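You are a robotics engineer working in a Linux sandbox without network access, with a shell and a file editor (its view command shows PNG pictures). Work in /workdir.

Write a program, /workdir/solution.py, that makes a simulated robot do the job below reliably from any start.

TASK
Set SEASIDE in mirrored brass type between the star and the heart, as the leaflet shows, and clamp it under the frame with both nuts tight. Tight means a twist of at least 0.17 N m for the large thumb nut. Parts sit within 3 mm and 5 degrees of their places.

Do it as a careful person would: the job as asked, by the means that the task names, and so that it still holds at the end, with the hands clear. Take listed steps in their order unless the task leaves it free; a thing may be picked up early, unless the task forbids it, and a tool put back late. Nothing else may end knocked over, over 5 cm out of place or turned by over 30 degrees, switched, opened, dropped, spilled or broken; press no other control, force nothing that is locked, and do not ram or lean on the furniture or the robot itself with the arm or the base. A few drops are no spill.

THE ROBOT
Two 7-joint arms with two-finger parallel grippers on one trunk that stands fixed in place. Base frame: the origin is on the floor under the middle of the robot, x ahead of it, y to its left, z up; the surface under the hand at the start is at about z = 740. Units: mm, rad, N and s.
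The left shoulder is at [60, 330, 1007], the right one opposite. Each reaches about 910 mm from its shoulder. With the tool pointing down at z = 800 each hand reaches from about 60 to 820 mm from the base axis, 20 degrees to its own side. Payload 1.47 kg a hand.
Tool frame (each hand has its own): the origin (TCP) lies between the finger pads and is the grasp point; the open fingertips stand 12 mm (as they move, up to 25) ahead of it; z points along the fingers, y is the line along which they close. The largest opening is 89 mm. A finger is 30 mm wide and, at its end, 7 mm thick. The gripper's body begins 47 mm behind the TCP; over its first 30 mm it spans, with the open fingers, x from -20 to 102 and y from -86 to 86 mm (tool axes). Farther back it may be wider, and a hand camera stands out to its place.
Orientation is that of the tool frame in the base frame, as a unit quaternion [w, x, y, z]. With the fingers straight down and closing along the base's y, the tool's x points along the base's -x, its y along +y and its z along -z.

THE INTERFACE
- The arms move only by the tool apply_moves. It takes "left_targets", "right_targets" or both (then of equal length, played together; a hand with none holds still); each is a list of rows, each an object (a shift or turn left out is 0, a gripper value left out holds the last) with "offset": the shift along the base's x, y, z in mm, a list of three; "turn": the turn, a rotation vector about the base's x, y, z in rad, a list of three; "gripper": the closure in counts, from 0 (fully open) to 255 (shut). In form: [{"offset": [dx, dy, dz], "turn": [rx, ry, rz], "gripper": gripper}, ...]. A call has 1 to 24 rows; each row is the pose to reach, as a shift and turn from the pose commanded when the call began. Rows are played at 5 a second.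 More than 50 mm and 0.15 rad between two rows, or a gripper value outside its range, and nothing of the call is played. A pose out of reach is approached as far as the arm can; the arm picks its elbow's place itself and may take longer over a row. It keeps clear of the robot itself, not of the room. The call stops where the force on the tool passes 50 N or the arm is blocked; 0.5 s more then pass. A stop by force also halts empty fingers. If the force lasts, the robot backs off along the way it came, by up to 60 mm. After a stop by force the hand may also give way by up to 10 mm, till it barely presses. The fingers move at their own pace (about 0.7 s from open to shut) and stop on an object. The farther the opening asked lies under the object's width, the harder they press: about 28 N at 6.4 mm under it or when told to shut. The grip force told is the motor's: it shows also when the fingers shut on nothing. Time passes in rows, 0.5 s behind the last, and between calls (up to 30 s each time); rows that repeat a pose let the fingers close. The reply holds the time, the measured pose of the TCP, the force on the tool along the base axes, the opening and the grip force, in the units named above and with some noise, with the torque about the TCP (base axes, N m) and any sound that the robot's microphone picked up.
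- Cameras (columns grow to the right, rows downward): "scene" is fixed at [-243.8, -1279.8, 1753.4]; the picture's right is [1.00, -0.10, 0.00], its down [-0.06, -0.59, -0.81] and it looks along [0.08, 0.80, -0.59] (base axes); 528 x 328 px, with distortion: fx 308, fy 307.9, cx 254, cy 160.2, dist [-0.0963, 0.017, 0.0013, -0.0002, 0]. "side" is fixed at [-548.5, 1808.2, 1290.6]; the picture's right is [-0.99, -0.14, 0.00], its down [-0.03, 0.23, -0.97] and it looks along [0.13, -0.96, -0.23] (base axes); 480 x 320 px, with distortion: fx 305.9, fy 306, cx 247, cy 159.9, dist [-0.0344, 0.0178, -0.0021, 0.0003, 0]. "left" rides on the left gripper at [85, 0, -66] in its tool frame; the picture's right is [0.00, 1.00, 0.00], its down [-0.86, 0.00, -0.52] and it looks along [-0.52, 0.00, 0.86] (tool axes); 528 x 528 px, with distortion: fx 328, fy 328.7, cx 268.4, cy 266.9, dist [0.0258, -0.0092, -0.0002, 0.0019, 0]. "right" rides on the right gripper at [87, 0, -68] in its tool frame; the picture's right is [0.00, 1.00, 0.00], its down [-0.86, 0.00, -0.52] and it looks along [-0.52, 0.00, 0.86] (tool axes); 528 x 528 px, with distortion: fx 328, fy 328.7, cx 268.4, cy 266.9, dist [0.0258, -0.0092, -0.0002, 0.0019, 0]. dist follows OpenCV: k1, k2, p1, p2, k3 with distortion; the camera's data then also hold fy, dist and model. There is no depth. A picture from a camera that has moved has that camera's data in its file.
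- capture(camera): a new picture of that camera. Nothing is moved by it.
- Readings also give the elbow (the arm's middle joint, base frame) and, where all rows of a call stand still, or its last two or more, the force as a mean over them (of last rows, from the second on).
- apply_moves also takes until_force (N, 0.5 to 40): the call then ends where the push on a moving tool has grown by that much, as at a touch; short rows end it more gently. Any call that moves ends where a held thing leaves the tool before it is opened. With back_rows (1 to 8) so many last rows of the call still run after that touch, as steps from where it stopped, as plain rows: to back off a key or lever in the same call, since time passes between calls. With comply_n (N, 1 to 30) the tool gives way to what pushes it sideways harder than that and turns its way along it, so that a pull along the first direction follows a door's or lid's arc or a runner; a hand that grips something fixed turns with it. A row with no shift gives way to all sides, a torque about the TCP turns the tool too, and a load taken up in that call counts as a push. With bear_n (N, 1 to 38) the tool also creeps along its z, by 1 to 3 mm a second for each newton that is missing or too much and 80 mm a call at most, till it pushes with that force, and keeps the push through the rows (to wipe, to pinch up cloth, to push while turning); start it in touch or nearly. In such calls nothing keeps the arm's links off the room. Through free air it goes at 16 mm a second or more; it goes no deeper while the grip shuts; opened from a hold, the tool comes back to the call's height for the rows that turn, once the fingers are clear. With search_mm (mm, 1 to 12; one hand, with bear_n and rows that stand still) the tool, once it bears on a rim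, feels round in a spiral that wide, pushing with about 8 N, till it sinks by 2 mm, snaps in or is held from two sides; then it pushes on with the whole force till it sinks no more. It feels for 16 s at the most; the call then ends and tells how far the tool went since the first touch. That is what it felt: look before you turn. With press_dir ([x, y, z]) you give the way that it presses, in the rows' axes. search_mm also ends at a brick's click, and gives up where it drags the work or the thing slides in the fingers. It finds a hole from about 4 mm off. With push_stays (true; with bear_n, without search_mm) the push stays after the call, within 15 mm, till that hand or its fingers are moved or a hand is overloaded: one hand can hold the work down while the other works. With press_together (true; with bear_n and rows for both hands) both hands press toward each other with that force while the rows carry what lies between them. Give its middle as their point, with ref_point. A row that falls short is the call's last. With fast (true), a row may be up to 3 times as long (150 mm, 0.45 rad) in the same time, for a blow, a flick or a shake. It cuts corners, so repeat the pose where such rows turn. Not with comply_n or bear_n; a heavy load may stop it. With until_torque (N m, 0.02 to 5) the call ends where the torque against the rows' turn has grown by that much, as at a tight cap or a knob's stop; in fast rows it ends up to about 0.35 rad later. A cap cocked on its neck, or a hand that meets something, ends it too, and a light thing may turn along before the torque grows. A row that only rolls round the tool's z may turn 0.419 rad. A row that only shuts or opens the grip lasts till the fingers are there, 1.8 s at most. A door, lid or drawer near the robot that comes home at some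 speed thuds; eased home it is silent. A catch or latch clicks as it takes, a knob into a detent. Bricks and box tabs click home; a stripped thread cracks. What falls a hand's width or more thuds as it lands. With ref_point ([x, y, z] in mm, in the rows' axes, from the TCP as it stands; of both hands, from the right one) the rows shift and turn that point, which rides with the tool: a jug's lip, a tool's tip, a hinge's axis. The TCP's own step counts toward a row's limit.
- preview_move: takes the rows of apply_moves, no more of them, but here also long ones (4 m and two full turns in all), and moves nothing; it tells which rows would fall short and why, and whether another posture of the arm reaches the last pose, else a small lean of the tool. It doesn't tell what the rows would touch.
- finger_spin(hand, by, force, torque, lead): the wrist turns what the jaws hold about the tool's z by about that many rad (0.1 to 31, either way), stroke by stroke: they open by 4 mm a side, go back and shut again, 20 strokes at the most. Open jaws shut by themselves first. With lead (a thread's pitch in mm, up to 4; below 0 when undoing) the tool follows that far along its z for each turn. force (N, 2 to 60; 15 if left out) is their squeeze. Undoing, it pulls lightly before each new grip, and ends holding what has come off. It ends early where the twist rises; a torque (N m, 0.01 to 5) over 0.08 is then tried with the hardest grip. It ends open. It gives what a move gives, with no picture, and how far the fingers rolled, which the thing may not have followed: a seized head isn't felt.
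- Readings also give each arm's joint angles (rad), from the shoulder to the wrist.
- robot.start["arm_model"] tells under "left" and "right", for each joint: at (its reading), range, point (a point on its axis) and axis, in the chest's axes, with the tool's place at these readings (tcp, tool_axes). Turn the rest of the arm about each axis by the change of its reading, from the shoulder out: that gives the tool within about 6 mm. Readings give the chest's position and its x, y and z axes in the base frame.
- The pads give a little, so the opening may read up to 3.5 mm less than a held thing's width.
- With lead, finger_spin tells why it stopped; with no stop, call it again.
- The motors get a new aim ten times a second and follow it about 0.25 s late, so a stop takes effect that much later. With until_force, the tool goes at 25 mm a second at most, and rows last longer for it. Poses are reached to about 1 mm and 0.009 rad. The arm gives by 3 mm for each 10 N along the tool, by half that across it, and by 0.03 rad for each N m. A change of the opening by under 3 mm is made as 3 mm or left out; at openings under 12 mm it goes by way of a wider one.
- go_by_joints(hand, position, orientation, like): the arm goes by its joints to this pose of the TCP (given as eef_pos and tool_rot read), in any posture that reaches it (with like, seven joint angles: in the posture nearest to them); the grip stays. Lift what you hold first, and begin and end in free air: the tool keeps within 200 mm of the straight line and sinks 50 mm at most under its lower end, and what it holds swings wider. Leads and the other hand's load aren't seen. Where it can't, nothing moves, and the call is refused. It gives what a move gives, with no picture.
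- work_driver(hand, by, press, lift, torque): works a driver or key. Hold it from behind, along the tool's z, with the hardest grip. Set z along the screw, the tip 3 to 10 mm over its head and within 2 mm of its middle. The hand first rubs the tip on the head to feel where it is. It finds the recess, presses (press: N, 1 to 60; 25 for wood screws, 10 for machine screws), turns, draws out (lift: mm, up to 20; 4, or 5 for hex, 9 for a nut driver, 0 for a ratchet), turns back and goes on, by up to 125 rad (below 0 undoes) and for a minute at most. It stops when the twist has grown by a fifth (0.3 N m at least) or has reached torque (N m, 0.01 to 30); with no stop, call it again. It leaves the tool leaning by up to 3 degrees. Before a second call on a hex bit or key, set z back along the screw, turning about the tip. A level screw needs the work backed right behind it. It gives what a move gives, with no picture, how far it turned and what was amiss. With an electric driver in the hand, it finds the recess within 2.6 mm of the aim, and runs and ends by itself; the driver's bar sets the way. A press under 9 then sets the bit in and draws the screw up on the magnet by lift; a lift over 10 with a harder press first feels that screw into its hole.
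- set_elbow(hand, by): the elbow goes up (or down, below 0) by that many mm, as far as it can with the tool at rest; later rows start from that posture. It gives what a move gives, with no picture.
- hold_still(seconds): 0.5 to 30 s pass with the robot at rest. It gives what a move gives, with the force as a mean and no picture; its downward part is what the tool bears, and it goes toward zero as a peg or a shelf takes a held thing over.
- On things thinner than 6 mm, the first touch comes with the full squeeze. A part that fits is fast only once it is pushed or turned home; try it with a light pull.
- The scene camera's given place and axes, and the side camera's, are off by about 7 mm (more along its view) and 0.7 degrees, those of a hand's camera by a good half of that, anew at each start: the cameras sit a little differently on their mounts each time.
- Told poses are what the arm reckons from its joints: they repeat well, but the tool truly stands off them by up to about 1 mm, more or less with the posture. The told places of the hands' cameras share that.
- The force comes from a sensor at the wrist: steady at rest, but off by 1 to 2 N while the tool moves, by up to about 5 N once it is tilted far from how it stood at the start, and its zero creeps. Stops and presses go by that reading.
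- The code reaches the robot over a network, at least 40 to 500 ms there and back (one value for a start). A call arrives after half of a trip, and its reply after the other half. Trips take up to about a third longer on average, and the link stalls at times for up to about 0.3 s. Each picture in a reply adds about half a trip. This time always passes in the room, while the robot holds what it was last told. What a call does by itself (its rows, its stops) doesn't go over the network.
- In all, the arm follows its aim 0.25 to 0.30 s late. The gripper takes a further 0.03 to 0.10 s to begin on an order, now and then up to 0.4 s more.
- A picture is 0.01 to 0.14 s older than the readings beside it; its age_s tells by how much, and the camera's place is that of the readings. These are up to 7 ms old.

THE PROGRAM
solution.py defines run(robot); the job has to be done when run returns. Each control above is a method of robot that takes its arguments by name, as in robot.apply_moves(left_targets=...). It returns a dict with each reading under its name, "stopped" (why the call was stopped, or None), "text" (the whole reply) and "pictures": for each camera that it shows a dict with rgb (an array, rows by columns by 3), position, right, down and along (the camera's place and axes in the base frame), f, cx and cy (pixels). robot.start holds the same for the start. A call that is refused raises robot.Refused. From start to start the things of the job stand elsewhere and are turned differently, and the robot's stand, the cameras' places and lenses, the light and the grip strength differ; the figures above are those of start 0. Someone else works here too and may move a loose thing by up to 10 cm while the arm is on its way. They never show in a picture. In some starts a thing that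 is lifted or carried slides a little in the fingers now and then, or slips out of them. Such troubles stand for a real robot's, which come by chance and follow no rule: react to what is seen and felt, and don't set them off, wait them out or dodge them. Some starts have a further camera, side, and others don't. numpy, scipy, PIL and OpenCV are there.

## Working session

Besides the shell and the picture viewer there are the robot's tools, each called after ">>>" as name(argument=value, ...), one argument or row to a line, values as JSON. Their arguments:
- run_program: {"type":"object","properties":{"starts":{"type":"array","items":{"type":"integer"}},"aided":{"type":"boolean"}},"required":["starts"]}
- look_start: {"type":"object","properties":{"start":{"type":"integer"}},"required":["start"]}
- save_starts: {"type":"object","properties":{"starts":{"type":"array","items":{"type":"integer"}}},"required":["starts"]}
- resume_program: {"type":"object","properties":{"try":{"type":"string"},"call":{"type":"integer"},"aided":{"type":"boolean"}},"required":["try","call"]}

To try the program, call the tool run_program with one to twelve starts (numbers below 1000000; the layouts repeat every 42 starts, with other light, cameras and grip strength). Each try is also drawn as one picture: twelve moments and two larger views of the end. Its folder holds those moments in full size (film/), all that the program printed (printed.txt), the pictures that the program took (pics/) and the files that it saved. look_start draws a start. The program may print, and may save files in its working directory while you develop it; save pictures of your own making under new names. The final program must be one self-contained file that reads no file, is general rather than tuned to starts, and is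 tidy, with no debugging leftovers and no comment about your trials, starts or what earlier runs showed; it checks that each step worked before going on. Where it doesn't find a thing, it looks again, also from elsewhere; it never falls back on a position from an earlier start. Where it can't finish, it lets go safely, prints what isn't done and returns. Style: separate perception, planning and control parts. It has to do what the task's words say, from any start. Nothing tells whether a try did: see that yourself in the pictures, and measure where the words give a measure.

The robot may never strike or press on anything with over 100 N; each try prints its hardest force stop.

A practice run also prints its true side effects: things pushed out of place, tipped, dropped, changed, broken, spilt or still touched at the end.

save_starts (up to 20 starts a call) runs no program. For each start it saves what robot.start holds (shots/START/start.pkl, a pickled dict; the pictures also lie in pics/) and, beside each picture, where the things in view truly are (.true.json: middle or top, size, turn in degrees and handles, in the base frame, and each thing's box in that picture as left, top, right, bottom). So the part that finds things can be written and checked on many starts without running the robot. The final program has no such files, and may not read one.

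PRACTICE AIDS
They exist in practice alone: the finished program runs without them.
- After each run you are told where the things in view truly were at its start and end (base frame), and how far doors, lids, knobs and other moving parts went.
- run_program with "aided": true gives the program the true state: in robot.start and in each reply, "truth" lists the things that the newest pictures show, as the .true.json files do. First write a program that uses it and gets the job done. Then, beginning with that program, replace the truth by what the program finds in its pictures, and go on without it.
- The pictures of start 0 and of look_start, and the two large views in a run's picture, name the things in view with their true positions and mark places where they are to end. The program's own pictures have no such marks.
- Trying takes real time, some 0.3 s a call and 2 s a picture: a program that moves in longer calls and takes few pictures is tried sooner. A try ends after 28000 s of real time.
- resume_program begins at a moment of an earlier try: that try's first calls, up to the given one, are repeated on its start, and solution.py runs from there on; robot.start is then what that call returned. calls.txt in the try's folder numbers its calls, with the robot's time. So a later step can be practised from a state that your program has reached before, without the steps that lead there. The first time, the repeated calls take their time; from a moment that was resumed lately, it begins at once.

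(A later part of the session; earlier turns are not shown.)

```bash
cd /workdir && ls && ls dev runs && cat dev/base.py && cat dev/vis.py
```

```text
dev
pics
runs
shots
solution.py
start0
summ.py
dev:
base.py
cal1.pkl
cal1.py
cal2.pkl
e1.py
e2.py
e3.py
e4.py
glyphs.pkl
mont.py
t1.py
t2.py
t3.py
t4.py
t5.py
t6.py
t7.py
t8.py
vis.py

runs:
004_start3
005_start0
006_start0
007_start0
008_start101
008_start102
008_start103
008_start109
008_start111
008_start114
import numpy as np, pickle, time
from scipy.spatial.transform import Rotation as Ro
import cv2
np.set_printoptions(precision=2,suppress=True,linewidth=200)
DOWN=np.array([[-1.,0,0],[0,1,0],[0,0,-1]])
def rz(a): return Ro.from_rotvec([0,0,a]).as_matrix()
def ry(a): return Ro.from_rotvec([0,a,0]).as_matrix()
def rx(a): return Ro.from_rotvec([a,0,0]).as_matrix()
def q2R(q): return Ro.from_quat([*q[1:],q[0]]).as_matrix()
def R2q(R):
    q=Ro.from_matrix(R).as_quat(); return [float(q[3]),*map(float,q[:3])]
CAMP=np.array([86.6,0,-67.5]); CAMA=np.array([-0.517,0,0.856])
class Bot:
    def __init__(s,robot):
        s.r=robot; s.last=robot.start; s.log=[]
    def pose(s,h): return np.array(s.last[h+'_eef_pos'],float),q2R(s.last[h+'_tool_rot'])
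    def call(s,name,**k):
        t=time.time(); r=getattr(s.r,name)(**k)
        if 'left_eef_pos' in r: s.last=r
        return r
    def move(s,h,p,R=None,g=None,step=45,astep=0.14,**k):
        p0,R0=s.pose(h)
        if R is None: R=R0
        d=np.array(p,float)-p0; w=Ro.from_matrix(R@R0.T).as_rotvec()
        n=max(1,int(np.ceil(max(np.linalg.norm(d)/step,np.linalg.norm(w)/astep))))
        if n>24:
            s.move(h,p0+d/2,Ro.from_rotvec(w/2).as_matrix()@R0,g,step,astep); return s.move(h,p,R,g,step,astep,**k)
        rows=[dict(offset=list(map(float,d*(i+1)/n)),turn=list(map(float,w*(i+1)/n))) for i in range(n)]
        if g is not None:
            for r in rows: r['gripper']=g
        r=s.call('apply_moves',**{h+'_targets':rows},**k)
        p1,R1=s.pose(h)
        print('move',h,np.array(p),'err',p1-p,Ro.from_matrix(R1@R.T).as_rotvec()*57.3,r['stopped'],'t',r['time'],list(r.get('pictures',{})))
        return r
    def look(s,h,target,dist,R):
        p=np.array(target,float)-R@(CAMP+CAMA*dist)
        s.move(h,p,R)
        return s.snap(h)
    def snap(s,h):
        r=s.call('capture',camera=h)
        s.log.append({k:v for k,v in r.items()})
        return r
    def save(s): pickle.dump(s.log,open('log.pkl','wb'))

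class Kin:
    def __init__(s,start,h):
        m=start['arm_model'][h]; s.h=h
        s.q0=np.array(m['at']); s.lim=np.array(m['range']); c=np.array(start['chest position'])
        s.pt=np.array(m['point'])+c; s.ax=np.array(m['axis']); s.ax/=np.linalg.norm(s.ax,axis=1)[:,None]
        s.p0=np.array(m['tcp'])+c; s.R0=Ro.from_matrix(np.array(m['tool_axes']).T).as_matrix()
        s.sgn=1 if h=='left' else -1
    def fk(s,q):
        R=np.eye(3); t=np.zeros(3); P=[];A=[]
        for i in range(7):
            P.append(R@s.pt[i]+t); A.append(R@s.ax[i])
            Ri=cv2.Rodrigues(s.ax[i]*(q[i]-s.q0[i]))[0]
            t=t+R@(s.pt[i]-Ri@s.pt[i]); R=R@Ri
        return R@s.p0+t,R@s.R0,np.array(P),np.array(A)
    def ik(s,p,R,q=None):
        if q is None:
            d=np.array(p)-s.pt[0]; az=np.arctan2(d[1],d[0])
            yaw=np.arctan2(-R[1,0],-R[0,0])
            q=np.array([-s.sgn*az,0.3,0,1.3,0,1.0,(s.sgn*(yaw-az))%(2*np.pi)-np.pi])
        q=np.array(q,float)
        for it in range(60):
            pp,RR,P,A=s.fk(q)
            e=np.r_[p-pp,300*cv2.Rodrigues(R@RR.T)[0].ravel()]
            if np.linalg.norm(e)<0.01 : break
            J=np.vstack([np.cross(A,pp-P).T,300*A.T]); J[:,2]*=0.2
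            dq=J.T@np.linalg.solve(J@J.T+25*np.eye(6),e); dq[2]*=0.2
            q=np.clip(q+dq/max(1,np.abs(dq).max()/0.3),s.lim[:,0]+0.03,s.lim[:,1]-0.03)
        return q,np.linalg.norm(e)
def goj(b,h,p,R):
    k=Kin(b.r.start,h); q,e=k.ik(np.array(p,float),R)
    if e>1: print('unreachable',h,p,e); return None
    try: r=b.call('go_by_joints',hand=h,position=list(map(float,p)),orientation=R2q(R),like=list(map(float,q)))
    except b.r.Refused as ex: print('refused',ex); return None
    p1,R1=b.pose(h)
    print('goj',h,np.array(p),'err',p1-p,Ro.from_matrix(R1@R.T).as_rotvec()*57.3,r['stopped'],'t',r['time'],'q',q,np.array(r[h+'_joint angles']))
    return r
def lookj(b,h,target,dist,R):
    p=np.array(target,float)-R@(CAMP+CAMA*dist)
    if goj(b,h,p,R) is not None:
        r=b.snap(h); r=b.log[-1]; r['state']={k:v for k,v in b.last.items() if k not in('pictures','truth')}

class Arm:
    def __init__(s,b,h):
        s.b=b; s.h=h; s.p,s.R=b.pose(h)
    def sync(s): s.p,s.R=s.b.pose(s.h)
    def rep(s,tag,r):
        h=s.h; p1,R1=s.b.pose(h)
        print(tag,h[0],'at',p1,'err',p1-s.p,Ro.from_matrix(R1@s.R.T).as_rotvec()*57.3,'F',r[h+'_force'],'T',r[h+'_torque'],'w',r[h+'_gripper_width'],r[h+'_finger_force'],'t',r['time'],r['stopped'] or '')
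        ex=[l for l in r['text'].split('\n') if not l.startswith(('left','right','chest','time'))]
        if ex: print('    ',ex)
    def joints(s,p,R):
        q,e=Kin(s.b.r.start,s.h).ik(np.array(p,float),R)
        r=s.b.call('go_by_joints',hand=s.h,position=list(map(float,p)),orientation=R2q(R),like=list(map(float,q)))
        s.p,s.R=np.array(p,float),R; s.rep('goj',r); return r
    def to(s,p,R=None,step=30,astep=0.14,hold=0,**k):
        if R is None: R=s.R
        d=np.array(p,float)-s.p; w=Ro.from_matrix(R@s.R.T).as_rotvec()
        n=max(1,int(np.ceil(max(np.linalg.norm(d)/step,np.linalg.norm(w)/astep))))
        if n+hold>24:
            s.to(s.p+d/2,Ro.from_rotvec(w/2).as_matrix()@s.R,step,astep); return s.to(p,R,step,astep,hold,**k)
        rows=[dict(offset=list(map(float,d*(i+1)/n)),turn=list(map(float,w*(i+1)/n))) for i in range(n)]
        rows+=[rows[-1]]*hold
        r=s.b.call('apply_moves',**{s.h+'_targets':rows},**k)
        s.p,s.R=np.array(p,float),R; s.rep('to',r)
        if r['stopped'] or k.get('bear_n'): s.sync()
        return r
    def by(s,d,**k): return s.to(s.p+np.array(d,float),**k)
    def grip(s,w):
        g=int(np.clip(round((89.2-w)/0.3525),0,255)); r=s.b.call('apply_moves',**{s.h+'_targets':[dict(gripper=g)]}); s.rep('grip',r); return r
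    def snap(s):
        r=s.b.snap(s.h); s.b.log[-1]['state']={k:v for k,v in s.b.last.items() if k not in('pictures','truth')}; return r
def truth(r,name): return [(t['centre'],t['yaw'],t['tilt']) for t in r['truth'] if t['name']==name]
import numpy as np, cv2, pickle
from scipy.spatial.transform import Rotation as Ro
from scipy.optimize import least_squares
np.set_printoptions(precision=2,suppress=True,linewidth=200)
def rot(v): return cv2.Rodrigues(np.asarray(v,float))[0]
def rz(a): return rot([0,0,a])
def q2R(q): return Ro.from_quat([*q[1:],q[0]]).as_matrix()
class View:
    def __init__(s,pic,m=None):
        s.pic=pic; s.rgb=pic['rgb']; s.img=s.rgb.astype(np.float32)
        s.R0=Ro.from_matrix(np.array([pic['right'],pic['down'],pic['along']]).T).as_matrix(); s.p0=np.array(pic['position'],float)
        s.set(np.zeros(6) if m is None else m)
    def set(s,m):
        m=np.r_[m,np.zeros(10-len(m))]; s.m=m; pic=s.pic
        s.p=s.p0+s.R0@m[:3]; s.R=s.R0@rot(np.radians(m[3:6]))
        s.fx=pic['f']*(1+m[6]/100); s.fy=pic['fy']*(1+m[6]/100); s.cx=pic['cx']+m[7]; s.cy=pic['cy']+m[8]; s.d=np.array(pic['dist'],float); s.d[0]+=m[9]/100
        return s
    def project(s,P):
        c=(np.asarray(P,float)-s.p)@s.R; z=np.maximum(c[...,2],1e-3)
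        x,y=np.clip(c[...,0]/z,-1.5,1.5),np.clip(c[...,1]/z,-1.5,1.5); r=x*x+y*y; k1,k2,p1,p2,k3=s.d
        g=1+r*(k1+r*(k2+r*k3))
        return np.stack([s.fx*(x*g+2*p1*x*y+p2*(r+2*x*x))+s.cx, s.fy*(y*g+p1*(r+2*y*y)+2*p2*x*y)+s.cy],-1)
    def rays(s,uv):
        K=np.array([[s.fx,0,s.cx],[0,s.fy,s.cy],[0,0,1]])
        n=cv2.undistortPoints(np.asarray(uv,float).reshape(-1,1,2),K,s.d).reshape(-1,2)
        return np.c_[n,np.ones(len(n))]@s.R.T
    def plane(s,uv,z):
        r=s.rays(uv); return s.p+r*((z-s.p[2])/r[:,2])[:,None]
    def sample(s,P,img=None,inter=cv2.INTER_LINEAR):
        uv=s.project(P).astype(np.float32)
        return cv2.remap(s.img if img is None else img,uv[...,0],uv[...,1],inter)
def grid(c,yaw,w,h,res):
    u=np.arange(-w/2,w/2+1e-6,res); v=np.arange(h/2,-h/2-1e-6,-res); U,V=np.meshgrid(u,v)
    return np.stack([U,V,0*U],-1)@rz(yaw).T+np.asarray(c,float)
TY0=[('star',612,218,-90),('S',684,278,90),('E',540,398,-82),('A',540,218,-90),('S',612,338,0),('I',540,338,-96),('D',700,338,-30),('E',612,278,180),('heart',540,278,-85),('T',612,398,85),('R',684,398,-90),('F',684,218,-90)]
RC=Ro.from_matrix(np.array([[0,-0.856,-0.517],[1,0,0],[0,-0.517,0.856]])).as_matrix()
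def seg(a,b,step=1.0):
    a,b=np.array(a,float),np.array(b,float); n=max(2,int(np.linalg.norm(b-a)/step)+1)
    return np.linspace(a,b,n),np.tile((b-a)/np.linalg.norm(b-a),(n,1))
def normals(v,P,T):
    uv=v.project(P); t=v.project(P+0.2*T)-uv; t/=np.linalg.norm(t,axis=1)[:,None]+1e-9
    return uv,np.c_[-t[:,1],t[:,0]],t
def find_edges(img,uv,n,t,r,sign=None):
    s=np.arange(-r-1.5,r+1.51,0.25)
    pr=0
    for k in (-1,0,1):
        q=(uv[:,None]+s[None,:,None]*n[:,None]+k*t[:,None]).astype(np.float32)
        pr=pr+cv2.remap(img,q[...,0],q[...,1],cv2.INTER_CUBIC)/3
    d=(pr[:,6:]-pr[:,:-6]); s=s[3:-3]
    d=np.abs(d) if sign is None else d*sign[:,None]
    j=d[:,3:-3].argmax(1)+3; i=np.arange(len(j))
    a,b,c=d[i,j-2],d[i,j],d[i,j+2]
    o=s[j]+0.5*np.clip(0.5*(a-c)/np.minimum(a-2*b+c,-1e-6),-1,1)
    return o,b
def finger(par):
    a,zp,xp,b,zt,c,z6=par; P=[];T=[];S=[];ID=[]
    for s in (-1,1):
        for k,(A,B,inside) in enumerate([((11,a,zp),(-11,a,zp),(0,0,-1)),((-xp,a,7),(-xp,a,-20),(1,0,0)),((16,b,8),(16,b,-1),(0,-1,0)),((16,47.5,zt),(16,50.5,zt),(0,0,-1)),((12,c,-4),(12,c,-22),(0,-1,0))]):
            m=np.array([1,s,1]); p,t=seg(m*A,m*B,0.7); P.append(p);T.append(t);S.append(np.tile(m*inside,(len(p),1)));ID+= [k]*len(p)
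    return np.vstack(P),np.vstack(T),np.vstack(S),np.array(ID)
def toolview(pic,m,p0):
    v=View(pic); v.R0=RC; v.p0=np.array(p0,float); return v.set(m)
```

```bash
cd /workdir && cat dev/e4.py && cat dev/cal1.py && cat dev/t4.py
```

```text
def run(robot):
    b=Bot(robot); D=np.radians
    L,R=Arm(b,'left'),Arm(b,'right')
    Ry=lambda a: rz(D(a))@DOWN
    T={}
    def keep(r):
        for t in r['truth']:
            if 'size' in t: T[(t['name'],tuple(t['centre']))]=t
    keep(robot.start)
    def snap(a,tag):
        r=a.snap(); b.log[-1]['tag']=tag; keep(r); return r
    L.joints([500,230,1050],ry(-0.2)@DOWN); snap(L,'over')
    R.joints([500,-230,1050],ry(-0.2)@DOWN); snap(R,'over')
    R.joints([350,-450,1000],Ry(-50))
    L.joints([500,60,1050],ry(-0.2)@DOWN); snap(L,'over')
    ty=np.array([k[1] for k in T if k[0].endswith(' type')],float); c=ty.mean(0); c[2]=772
    def look(a,t,dist,Rr,tag):
        p=np.array(t,float)-Rr@(CAMP+(CAMA*np.cos(0.2)+np.array([0.856,0,0.517])*np.sin(0.2))*dist)
        if Kin(robot.start,a.h).ik(p,Rr)[1]<1:
            try: a.joints(p,Rr); snap(a,tag)
            except robot.Refused as e: print(e)
    for yaw,tilt,dist in [(45,0,260),(90,0,200),(180,0,260),(225,0,200),(270,0,260),(300,-20,240),(90,-20,240)]:
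        look(L,c-[20,0,0],dist,rz(D(yaw))@ry(D(tilt))@DOWN,'cal')
    L.joints([350,480,1000],Ry(50))
    c=ty[np.argmin(np.linalg.norm(ty[:,:2]-[60,-330],axis=1))].copy(); c[2]=772
    for yaw,tilt,dist in [(0,-20,260),(-60,0,240),(-100,0,200),(-140,15,220),(-180,15,200),(-270,0,240),(-280,-20,240),(20,-10,220)]:
        look(R,c+[10,10,0],dist,rz(D(yaw))@ry(D(tilt))@DOWN,'cal')
    H=[t for k,t in T.items() if k[0]=='type holder'][0]; c=np.array(H['centre']); yaw=H['yaw']
    az=np.degrees(np.arctan2(c[1]+330,c[0]-60))
    y0=[y for y in yaw+180*np.arange(-4,3) if az-280<=y<az-100][0]
    y1=-90 if abs(y0+90)<90 else -270
    if np.hypot(c[0]-60,c[1]+330)<712:
        R.joints([c[0],c[1],860],Ry(y0)); snap(R,'holder'); R.grip(70)
        R.to([c[0],c[1],765]); R.grip(0)
        fr=[t for k,t in T.items() if k[0]=='clamp frame'][0]['centre']
        yg=(fr[1]+ty[:,1].min()+100)/2
        n=4
        for i in range(n): R.to([c[0]+(400-c[0])*(i+1)/n,c[1]+(yg-c[1])*(i+1)/n,765],step=12)
        for i in range(2): R.to(R.p,Ry(y0+(y1-y0)*(i+1)/2),astep=0.06)
        R.grip(70); R.by([0,0,90]); R.grip(89); print('want',400,yg,y1,truth(snap(R,'work'),'type holder'))
    b.log.append(dict(tag='truth',things=list(T.values())))
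    b.save()
from vis import *
L=pickle.load(open('/workdir/runs/006_start0/log.pkl','rb'))
LV=[(View(r['pictures']['left']),r['state']) for r in L if 'left' in r['pictures']]
V=[v for v,_ in LV]
for v in V: v.g=v.img[...,1].copy()
res=0.25
def best(v,c,a,T,rng,z=772):
    I=v.sample(grid([c[0],c[1],z],a,16+2*rng,16+2*rng,res),v.g)
    S=cv2.matchTemplate(I,T,cv2.TM_CCOEFF_NORMED); i,j=np.unravel_index(S.argmax(),S.shape)
    if not(0<i<len(S)-1 and 0<j<len(S)-1): return None,0
    di=0.5*(S[i-1,j]-S[i+1,j])/(S[i-1,j]-2*S[i,j]+S[i+1,j]); dj=0.5*(S[i,j-1]-S[i,j+1])/(S[i,j-1]-2*S[i,j]+S[i,j+1])
    return np.array([c[0],c[1],z])+rz(a)@np.array([(j+dj)*res-rng,rng-(i+di)*res,0]),S[i,j]
off={'star':(-3.0,1.5),'S':(2.2,0),'A':(-3,6.5),'I':(4,6),'D':(3,-3.6),'heart':(0,6.5),'T':(-6,-3.5),'R':(6,-0.7),'F':(-1.8,-1.5),'E':(-2.6,0)}
offs=[off[n] for n,*_ in TY0]; offs[4]=(2.7,-3.2)
Ts={}
for (n,x,y,a),o in zip(TY0,offs):
    if n=='E' and a!=180: continue
    a=np.radians(a); c=np.array([x,y,772])+rz(a)@np.array([*o,0])
    Ts[n]=V[5].sample(grid(c,a,16,16,res),V[5].g)
X=np.array([[x,y,772.] for _,x,y,_ in TY0]); m=np.zeros(10)
for it,rng in enumerate((10,2,1.5,1.5)):
    obs=[]
    for i,v in enumerate(V):
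        v.set(m)
        for k,(n,_,_,a) in enumerate(TY0):
            P,s=best(v,X[k],np.radians(a),Ts[n],rng,X[k,2])
            if s>(0.8 if it==0 else 0.85):
                uv=v.project(P)
                if uv.min()>20 and uv.max()<508: obs.append((i,k,*uv))
    obs=np.array(obs); I=obs[:,0].astype(int); K=obs[:,1].astype(int)
    def resid(x,nm,per=False):
        mm=x[:nm]; XX=x[nm:nm+36].reshape(12,3); out=np.zeros((len(obs),2))
        for i,v in enumerate(V):
            v.set(mm)
            if per:
                d=x[nm+36+6*i:nm+42+6*i]; v.p=v.p+d[:3]; v.R=rot(np.radians(d[3:]))@v.R
            out[I==i]=v.project(XX[K[I==i]])-obs[I==i,2:]
        o=out.ravel()
        if per: o=np.r_[o,(x[nm+36:].reshape(-1,6)*[1,1,1,5,5,5]).ravel()*0.1]
        return o
    s=least_squares(resid,np.r_[m[:6],X.ravel()],args=(6,),loss='soft_l1',f_scale=0.5)
    m=np.r_[s.x[:6],0,0,0,0]; X=s.x[6:].reshape(12,3); print(len(obs),'rms',np.sqrt(np.mean(s.fun**2)),m[:6])
    if it==2:  # rebuild templates from averages
        pass
print(X-np.array([[x,y,772.] for _,x,y,_ in TY0]))
s=least_squares(resid,np.r_[m,X.ravel()],args=(10,),loss='soft_l1',f_scale=0.5); print('intr rms',np.sqrt(np.mean(s.fun**2)),s.x[:10], s.x[10:46].reshape(12,3)[:,2].mean())
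s=least_squares(resid,np.r_[s.x,np.zeros(6*len(V))],args=(10,True),loss='soft_l1',f_scale=0.5); print('per rms',np.sqrt(np.mean(s.fun[:2*len(obs)]**2)),s.x[:10],s.x[10:46].reshape(12,3)[:,2].mean())
d=s.x[46:].reshape(-1,6)
Rc=np.array([[0,-0.856,-0.517],[1,0,0],[0,-0.517,0.856]])
for i,(v,st) in enumerate(LV):
    Rt=v.R0@Rc.T; print(i,(I==i).sum(),d[i],'tcp-cam',np.array(st['left_eef_pos'])+Rt@[85.4,0,-66]-v.p0)
pickle.dump((s.x,obs),open('cal1.pkl','wb'))
from vis import *
L=pickle.load(open('/workdir/runs/006_start0/log.pkl','rb'))
LV=[View(r['pictures']['left']) for r in L if 'left' in r['pictures']]
RV=[View(r['pictures']['right']) for r in L if 'right' in r['pictures']][:19]
x,obs=pickle.load(open('cal1.pkl','rb'))
def meas(v,g,par,r):
    P,T,S,ID=finger(par); uv,n,t=normals(v,P,T); sg=-np.sign(((v.project(P+0.2*S)-uv)*n).sum(1))
    o,b=find_edges(g,uv,n,t,r,sg); return uv+o[:,None]*n,n,b
par=np.array([44.45,11,15,52,11.5,55,0])
m=np.array([-3.2,0.14,-11.89,-0.54,0.39,-0.19]); m=x[:10]
v=toolview(LV[0].pic,m,[85.2,0,-66]); g=np.median([w.img.mean(-1) for w in LV],0).astype(np.float32)
for r in (6,3,2):
    e,n,b=meas(v,g,par,r)
    s=least_squares(lambda p:((v.project(finger(p)[0])-e)*n).sum(1),par,loss='soft_l1',f_scale=0.3); par=s.x
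    print(par,s.fun.std())
ID=finger(par)[3]; h=len(ID)//2
for k in range(5): print(k,s.fun[:h][ID[:h]==k].mean().round(2),s.fun[h:][ID[h:]==k].mean().round(2),s.fun[ID==k].std().round(2))
def calib(v,g,m):
    P=finger(par)[0]
    for r in (25,8,3,2):
        v.set(m); e,n,b=meas(v,g,par,r)
        s=least_squares(lambda m:np.r_[((v.set(m).project(P)-e)*n).sum(1),m[3:]*(0.3 if r<5 else 10)],m,loss='soft_l1',f_scale=0.3); m=s.x
    return m,np.median(np.abs(s.fun))
print(calib(v,g,np.zeros(6)))
for w in LV[:6]: print(calib(v,w.img.mean(-1),np.zeros(6)))
v=toolview(RV[0].pic,np.zeros(6),[86.4,0,-67.2]); g=np.median([w.img.mean(-1) for w in RV],0).astype(np.float32)
print('right',calib(v,g,np.zeros(6)))
for w in RV[:6]: print(calib(v,w.img.mean(-1),np.zeros(6)))
```

```bash
cd /workdir && cat dev/t7.py dev/t8.py dev/mont.py && ls runs/008_start101 runs/008_start101/pics | head -60
```

```text
from vis import *
raw=pickle.load(open('glyphs.pkl','rb'))
u=np.arange(-12,12.001,0.06)[::3]; U,Vv=np.meshgrid(u,-u)
def sd(lines,x,y):
    d=np.full(x.shape,99.)
    for l in lines:
        l=np.array(l,float)
        for a,b in zip(l[:-1],l[1:]):
            e=b-a; t=np.clip(((x-a[0])*e[0]+(y-a[1])*e[1])/(e@e),0,1); d=np.minimum(d,np.hypot(x-a[0]-t*e[0],y-a[1]-t*e[1]))
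    return d
def poly(P,x,y):
    P=np.array(P); d=sd([np.vstack([P,P[:1]])],x,y); ins=np.zeros(x.shape,bool)
    for a,b in zip(P,np.roll(P,-1,0)):
        if a[1]!=b[1]: ins^=((a[1]>y)!=(b[1]>y))&(x<(b[0]-a[0])*(y-a[1])/(b[1]-a[1])+a[0])
    return np.where(ins,-d,d)
t=np.linspace(0,2*np.pi,40,endpoint=False)
G={'S':(lambda p,x,y:sd([[(-p[0],p[1]),(-p[2],p[3]),(p[2],p[3]),(p[0],p[1]),(p[0],p[4]),(-p[0],-p[4]),(-p[0],-p[1]),(-p[2],-p[3]),(p[2],-p[3]),(p[0],-p[1])]],x,y)-p[5],[4.2,4.2,2,6,1.8,1.3]),
'E':(lambda p,x,y:sd([[(-p[0],p[1]),(p[0],p[1]),(p[0],-p[1]),(-p[0],-p[1])],[(p[0],0),(-p[2],0)]],x,y)-p[3],[4,6,2.4,1.3]),
'F':(lambda p,x,y:sd([[(-p[0],p[1]),(p[0],p[1]),(p[0],-p[1])],[(p[0],0),(-p[2],0)]],x,y)-p[3],[4,6,2.4,1.3]),
'I':(lambda p,x,y:sd([[(-p[0],p[1]),(p[0],p[1])],[(0,p[1]),(0,-p[1])],[(p[0],-p[1]),(-p[0],-p[1])]],x,y)-p[2],[2.6,6,1.3]),
'T':(lambda p,x,y:sd([[(-p[0],p[1]),(p[0],p[1])],[(0,p[1]),(0,-p[1])]],x,y)-p[2],[5,6,1.3]),
'A':(lambda p,x,y:sd([[(-p[0],-p[1]),(0,p[1]),(p[0],-p[1])],[(-3,p[2]),(3,p[2])]],x,y)-p[3],[5,6,-2.3,1.3]),
'D':(lambda p,x,y:sd([[(p[0],p[1]),(p[0],-p[1]),(p[2],-p[1]),(-p[0],-p[3]),(-p[0],p[3]),(p[2],p[1]),(p[0],p[1])]],x,y)-p[4],[4.4,6,-0.8,3,1.3]),
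'R':(lambda p,x,y:sd([[(p[0],-p[1]),(p[0],p[1]),(p[2],p[1]),(-p[0],p[3]),(-p[0],p[4]),(p[2],0),(p[0],0)],[(p[5],0),(-p[0],-p[1])]],x,y)-p[6],[4.2,6,-1.6,4.2,1.8,0,1.3]),
'star':(lambda p,x,y:poly([(p[k%2]*np.sin(k*np.pi/5),p[k%2]*np.cos(k*np.pi/5)) for k in range(10)],x,y),[8.2,3.6]),
'heart':(lambda p,x,y:poly(np.c_[p[0]*16*np.sin(t)**3,p[1]*(13*np.cos(t)-5*np.cos(2*t)-2*np.cos(3*t)-np.cos(4*t))],x,y)-p[2],[0.44,0.44,0.])}
L=pickle.load(open('/workdir/runs/006_start0/log.pkl','rb'))
V=[View(r['pictures']['left']) for r in L if 'left' in r['pictures']]
x,obs=pickle.load(open('cal1.pkl','rb')); d=x[46:].reshape(-1,6); X=x[10:46].reshape(12,3)
for i,v in enumerate(V):
    v.set(x[:10]); v.p=v.p+d[i,:3]; v.R=rot(np.radians(d[i,3:]))@v.R
for k,I in raw.items():
    n,xx,yy,a=TY0[k]; f,p0=G[n]; g=I[::3,::3,1]; 
    def res(q):
        c,s=np.cos(q[2]),np.sin(q[2]); x_,y_=U-q[0],Vv-q[1]; x_,y_=c*x_+s*y_,-s*x_+c*y_
        D=f(q[3:],x_,y_); M=1/(1+np.exp(np.clip(D/0.13,-30,30))); m=(np.abs(U)<7.8)&(np.abs(Vv)<7.8)
        A=np.c_[M[m],np.ones(m.sum())]; return A@np.linalg.lstsq(A,g[m],rcond=None)[0]-g[m]
    s=least_squares(res,np.r_[0,0,0,p0],diff_step=None,x_scale=1,jac='3-point'); q=s.x
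    # body: dark face edges in all views
    c0=np.array([xx+0.4,yy,X[k,2]])+rz(np.radians(a))@[q[0],q[1],0]; R=rz(np.radians(a)+q[2])
    def face(p):
        P=[];T=[];S=[]
        for A,B,N in (((p[0],-6,p[4]),(p[0],6,p[4]),(-1,0,0)),((p[1],-6,p[4]),(p[1],6,p[4]),(1,0,0)),((-6,p[2],p[4]),(6,p[2],p[4]),(0,-1,0)),((-6,p[3],p[4]),(6,p[3],p[4]),(0,1,0))):
            pp,tt=seg(A,B); P.append(pp@R.T+c0);T.append(tt@R.T);S.append(np.tile(R@N,(len(pp),1)))
        return np.vstack(P),np.vstack(T),np.vstack(S)
    p=np.array([9,-9,9,-9,-1.2])
    for it in range(2):
        M=[]
        for i in obs[obs[:,1]==k,0].astype(int):
            v=V[i]; P,T,S=face(p); uv,nn,tt=normals(v,P,T); sg=-np.sign(((v.project(P+0.2*S)-uv)*nn).sum(1))
            o,b=find_edges(v.img[...,1].copy(),uv,nn,tt,1.5,sg); M.append((v,uv+o[:,None]*nn,nn,(b>8)&(b<60)))
        p=least_squares(lambda p:np.concatenate([(((v.project(face(p)[0])-e)*nn).sum(1))[ok] for v,e,nn,ok in M]),p,loss='cauchy',f_scale=0.3).x
    print(n,q[:2],round(np.degrees(q[2]),2),q[3:],round(s.fun.std(),1),'face',p,'c',round((p[0]+p[1])/2,2),round((p[2]+p[3])/2,2))
from vis import *
L=pickle.load(open('/workdir/runs/006_start0/log.pkl','rb'))
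m=np.array([0.6,0,-1.03,-0.93,0.6,-0.3])
RV=[View(r['pictures']['right'],m) for r in L if 'right' in r['pictures']][:12]
names='bx by bz rx ry rz pitch px py cx cy fz'.split()
p0=np.array([126,26,14.5,124,18,20.5,21.2,9.4,13.4,10.0,14.0,14.0])
def model(p):
    bx,by,bz,rx,ry,rz_,pitch,px,py,cx,cy,fz=p; E=[]
    # a,b,inward(bright side),needs-facing normal, kind
    for s in(-1,1):
        E+=[((-118,s*by,bz),(118,s*by,bz),(0,-s,0),None,0,80),((s*bx,-24,bz),(s*bx,24,bz),(-s,0,0),None,1,24)]
        E+=[((-120,s*ry,rz_),(120,s*ry,rz_),(0,-s,0),(0,s,0),2,80),((-120,s*ry,fz),(120,s*ry,fz),(0,s,0),(0,s,0),3,80)]
        E+=[((s*rx,-16,rz_),(s*rx,16,rz_),(-s,0,0),(s,0,0),4,16)]
        for k in range(9):
            c=(k-4)*pitch
            E+=[((c+s*px,-11,fz),(c+s*px,11,fz),(-s,0,0),(-s,0,0),5,11),((c+s*cx,-11,rz_),(c+s*cx,11,rz_),(s,0,0),(-s,0,0),6,11)]
            E+=[((c-7,s*py,fz),(c+7,s*py,fz),(0,-s,0),(0,-s,0),7,7),((c-7,s*cy,rz_),(c+7,s*cy,rz_),(0,s,0),(0,-s,0),8,7)]
    P=np.vstack([np.linspace(a,b,n) for a,b,_,_,_,n in E]); rep=lambda f:np.repeat(np.array([f(e) for e in E],float),[e[5] for e in E],0)
    T=rep(lambda e:np.subtract(e[1],e[0])); T/=np.linalg.norm(T,axis=1)[:,None]
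    return P,T,rep(lambda e:e[2]),rep(lambda e:e[3] or (0,0,0)),rep(lambda e:e[4]).astype(int)
def unpack(x): return x[:6],x[6:9],x[9:21],x[21:].reshape(-1,3)
def world(P,h): return P@rz(np.radians(h[2])).T+[h[0],h[1],740]
x=np.r_[m,599,30,44,p0,np.zeros(3*len(RV))]
for it,r in enumerate((2.5,2,1.5,1.5,1.2)):
    m,h,p,d=unpack(x); P,T,S,N,K=model(p); R=rz(np.radians(h[2])); W=world(P,h); M=[]
    for i,v in enumerate(RV):
        v.set(m); v.p=v.p+d[i]; uv,n,t=normals(v,W,T@R.T); sg=np.sign(((v.project(W+0.2*S@R.T)-uv)*n).sum(1))
        e=v.p-W; e/=np.linalg.norm(e,axis=1)[:,None]; f=(e*(N@R.T)).sum(1)
        ok=((f>0.2)|(K<2))&(uv.min(1)>8)&(uv[:,0]<520)&((uv[:,1]<315)|(np.abs(uv[:,0]-264)<100))&(e[:,2]>0.35)
        o,b=find_edges(v.img.mean(-1),uv,n,t,r,sg); o2,b2=find_edges(v.img[...,2]-v.img[...,0],uv,n,t,r,sg)
        o=np.where(K<2,o2,o); b=np.where(K<2,b2,b); ok&=b>6
        M.append((ok,(uv+o[:,None]*n)[ok],n[ok]))
    def res(x,split=False):
        m,h,p,d=unpack(x); W=world(model(p)[0],h); o=[]
        for i,(v,(ok,e,n)) in enumerate(zip(RV,M)):
            v.set(m); v.p=v.p+d[i]; o.append(((v.project(W[ok])-e)*n).sum(1))
        return o if split else np.r_[np.concatenate(o),d.ravel()*10]
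    x=least_squares(res,x,loss='soft_l1',f_scale=0.4,max_nfev=12).x
m,h,p,d=unpack(x); print(m,h); print(dict(zip(names,p.round(2).tolist()))); print(d.std(0))
o=np.concatenate(res(x,True)); KK=np.concatenate([K[ok] for ok,_,_ in M])
for k in range(9): print(k,(KK==k).sum(),np.median(np.abs(o[KK==k])).round(2))
pickle.dump(x,open('cal2.pkl','wb'))
import sys, cv2, numpy as np
# usage: mont.py out cols scale rot files...
out,cols,scale,rot=sys.argv[1],int(sys.argv[2]),float(sys.argv[3]),int(sys.argv[4])
ims=[]
for f in sys.argv[5:]:
    im=cv2.imread(f)
    if rot: im=im[::-1,::-1]
    im=cv2.resize(im,None,fx=scale,fy=scale,interpolation=cv2.INTER_CUBIC if scale>1 else cv2.INTER_AREA).copy()
    cv2.putText(im,f.split('/')[-1],(5,15),0,0.5,(0,0,255),1)
    ims.append(im)
h=max(i.shape[0] for i in ims); w=max(i.shape[1] for i in ims)
rows=(len(ims)+cols-1)//cols
M=np.zeros((rows*h,cols*w,3),np.uint8)
for k,i in enumerate(ims): M[k//cols*h:k//cols*h+i.shape[0],k%cols*w:k%cols*w+i.shape[1]]=i
cv2.imwrite(out,M)
runs/008_start101:
calls.txt
film
film.png
log.pkl
pics
printed.txt
solution.py

runs/008_start101/pics:
000_left.json
000_left.png
000_right.json
000_right.png
000_scene.json
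000_scene.png
000_side.json
000_side.png
002_left.json
002_left.png
004_right.json
004_right.png
008_left.json
008_left.png
010_left.json
010_left.png
013_left.json
013_left.png
015_left.json
015_left.png
017_left.json
017_left.png
020_left.json
020_left.png
022_left.json
022_left.png
025_left.json
025_left.png
029_right.json
029_right.png
031_right.json
031_right.png
034_right.json
034_right.png
036_right.json
036_right.png
038_right.json
038_right.png
055_right.json
055_right.png
```

View /workdir/start0/pics/000_scene.png

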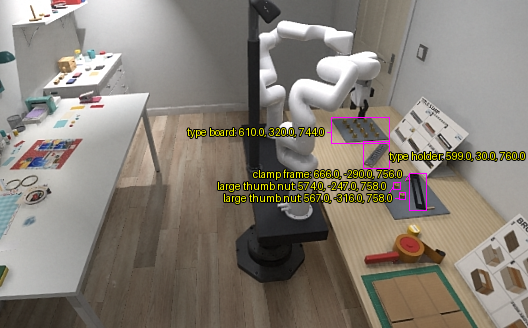

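```bash
cd /workdir && python3 dev/mont.py /tmp/m.png 3 1 0 runs/008_start101/pics/002_left.png runs/008_start101/pics/008_left.png runs/008_start101/pics/004_right.png runs/008_start109/pics/002_left.png runs/008_start109/pics/008_left.png runs/008_start109/pics/004_right.png
```

```text
(no output)
```

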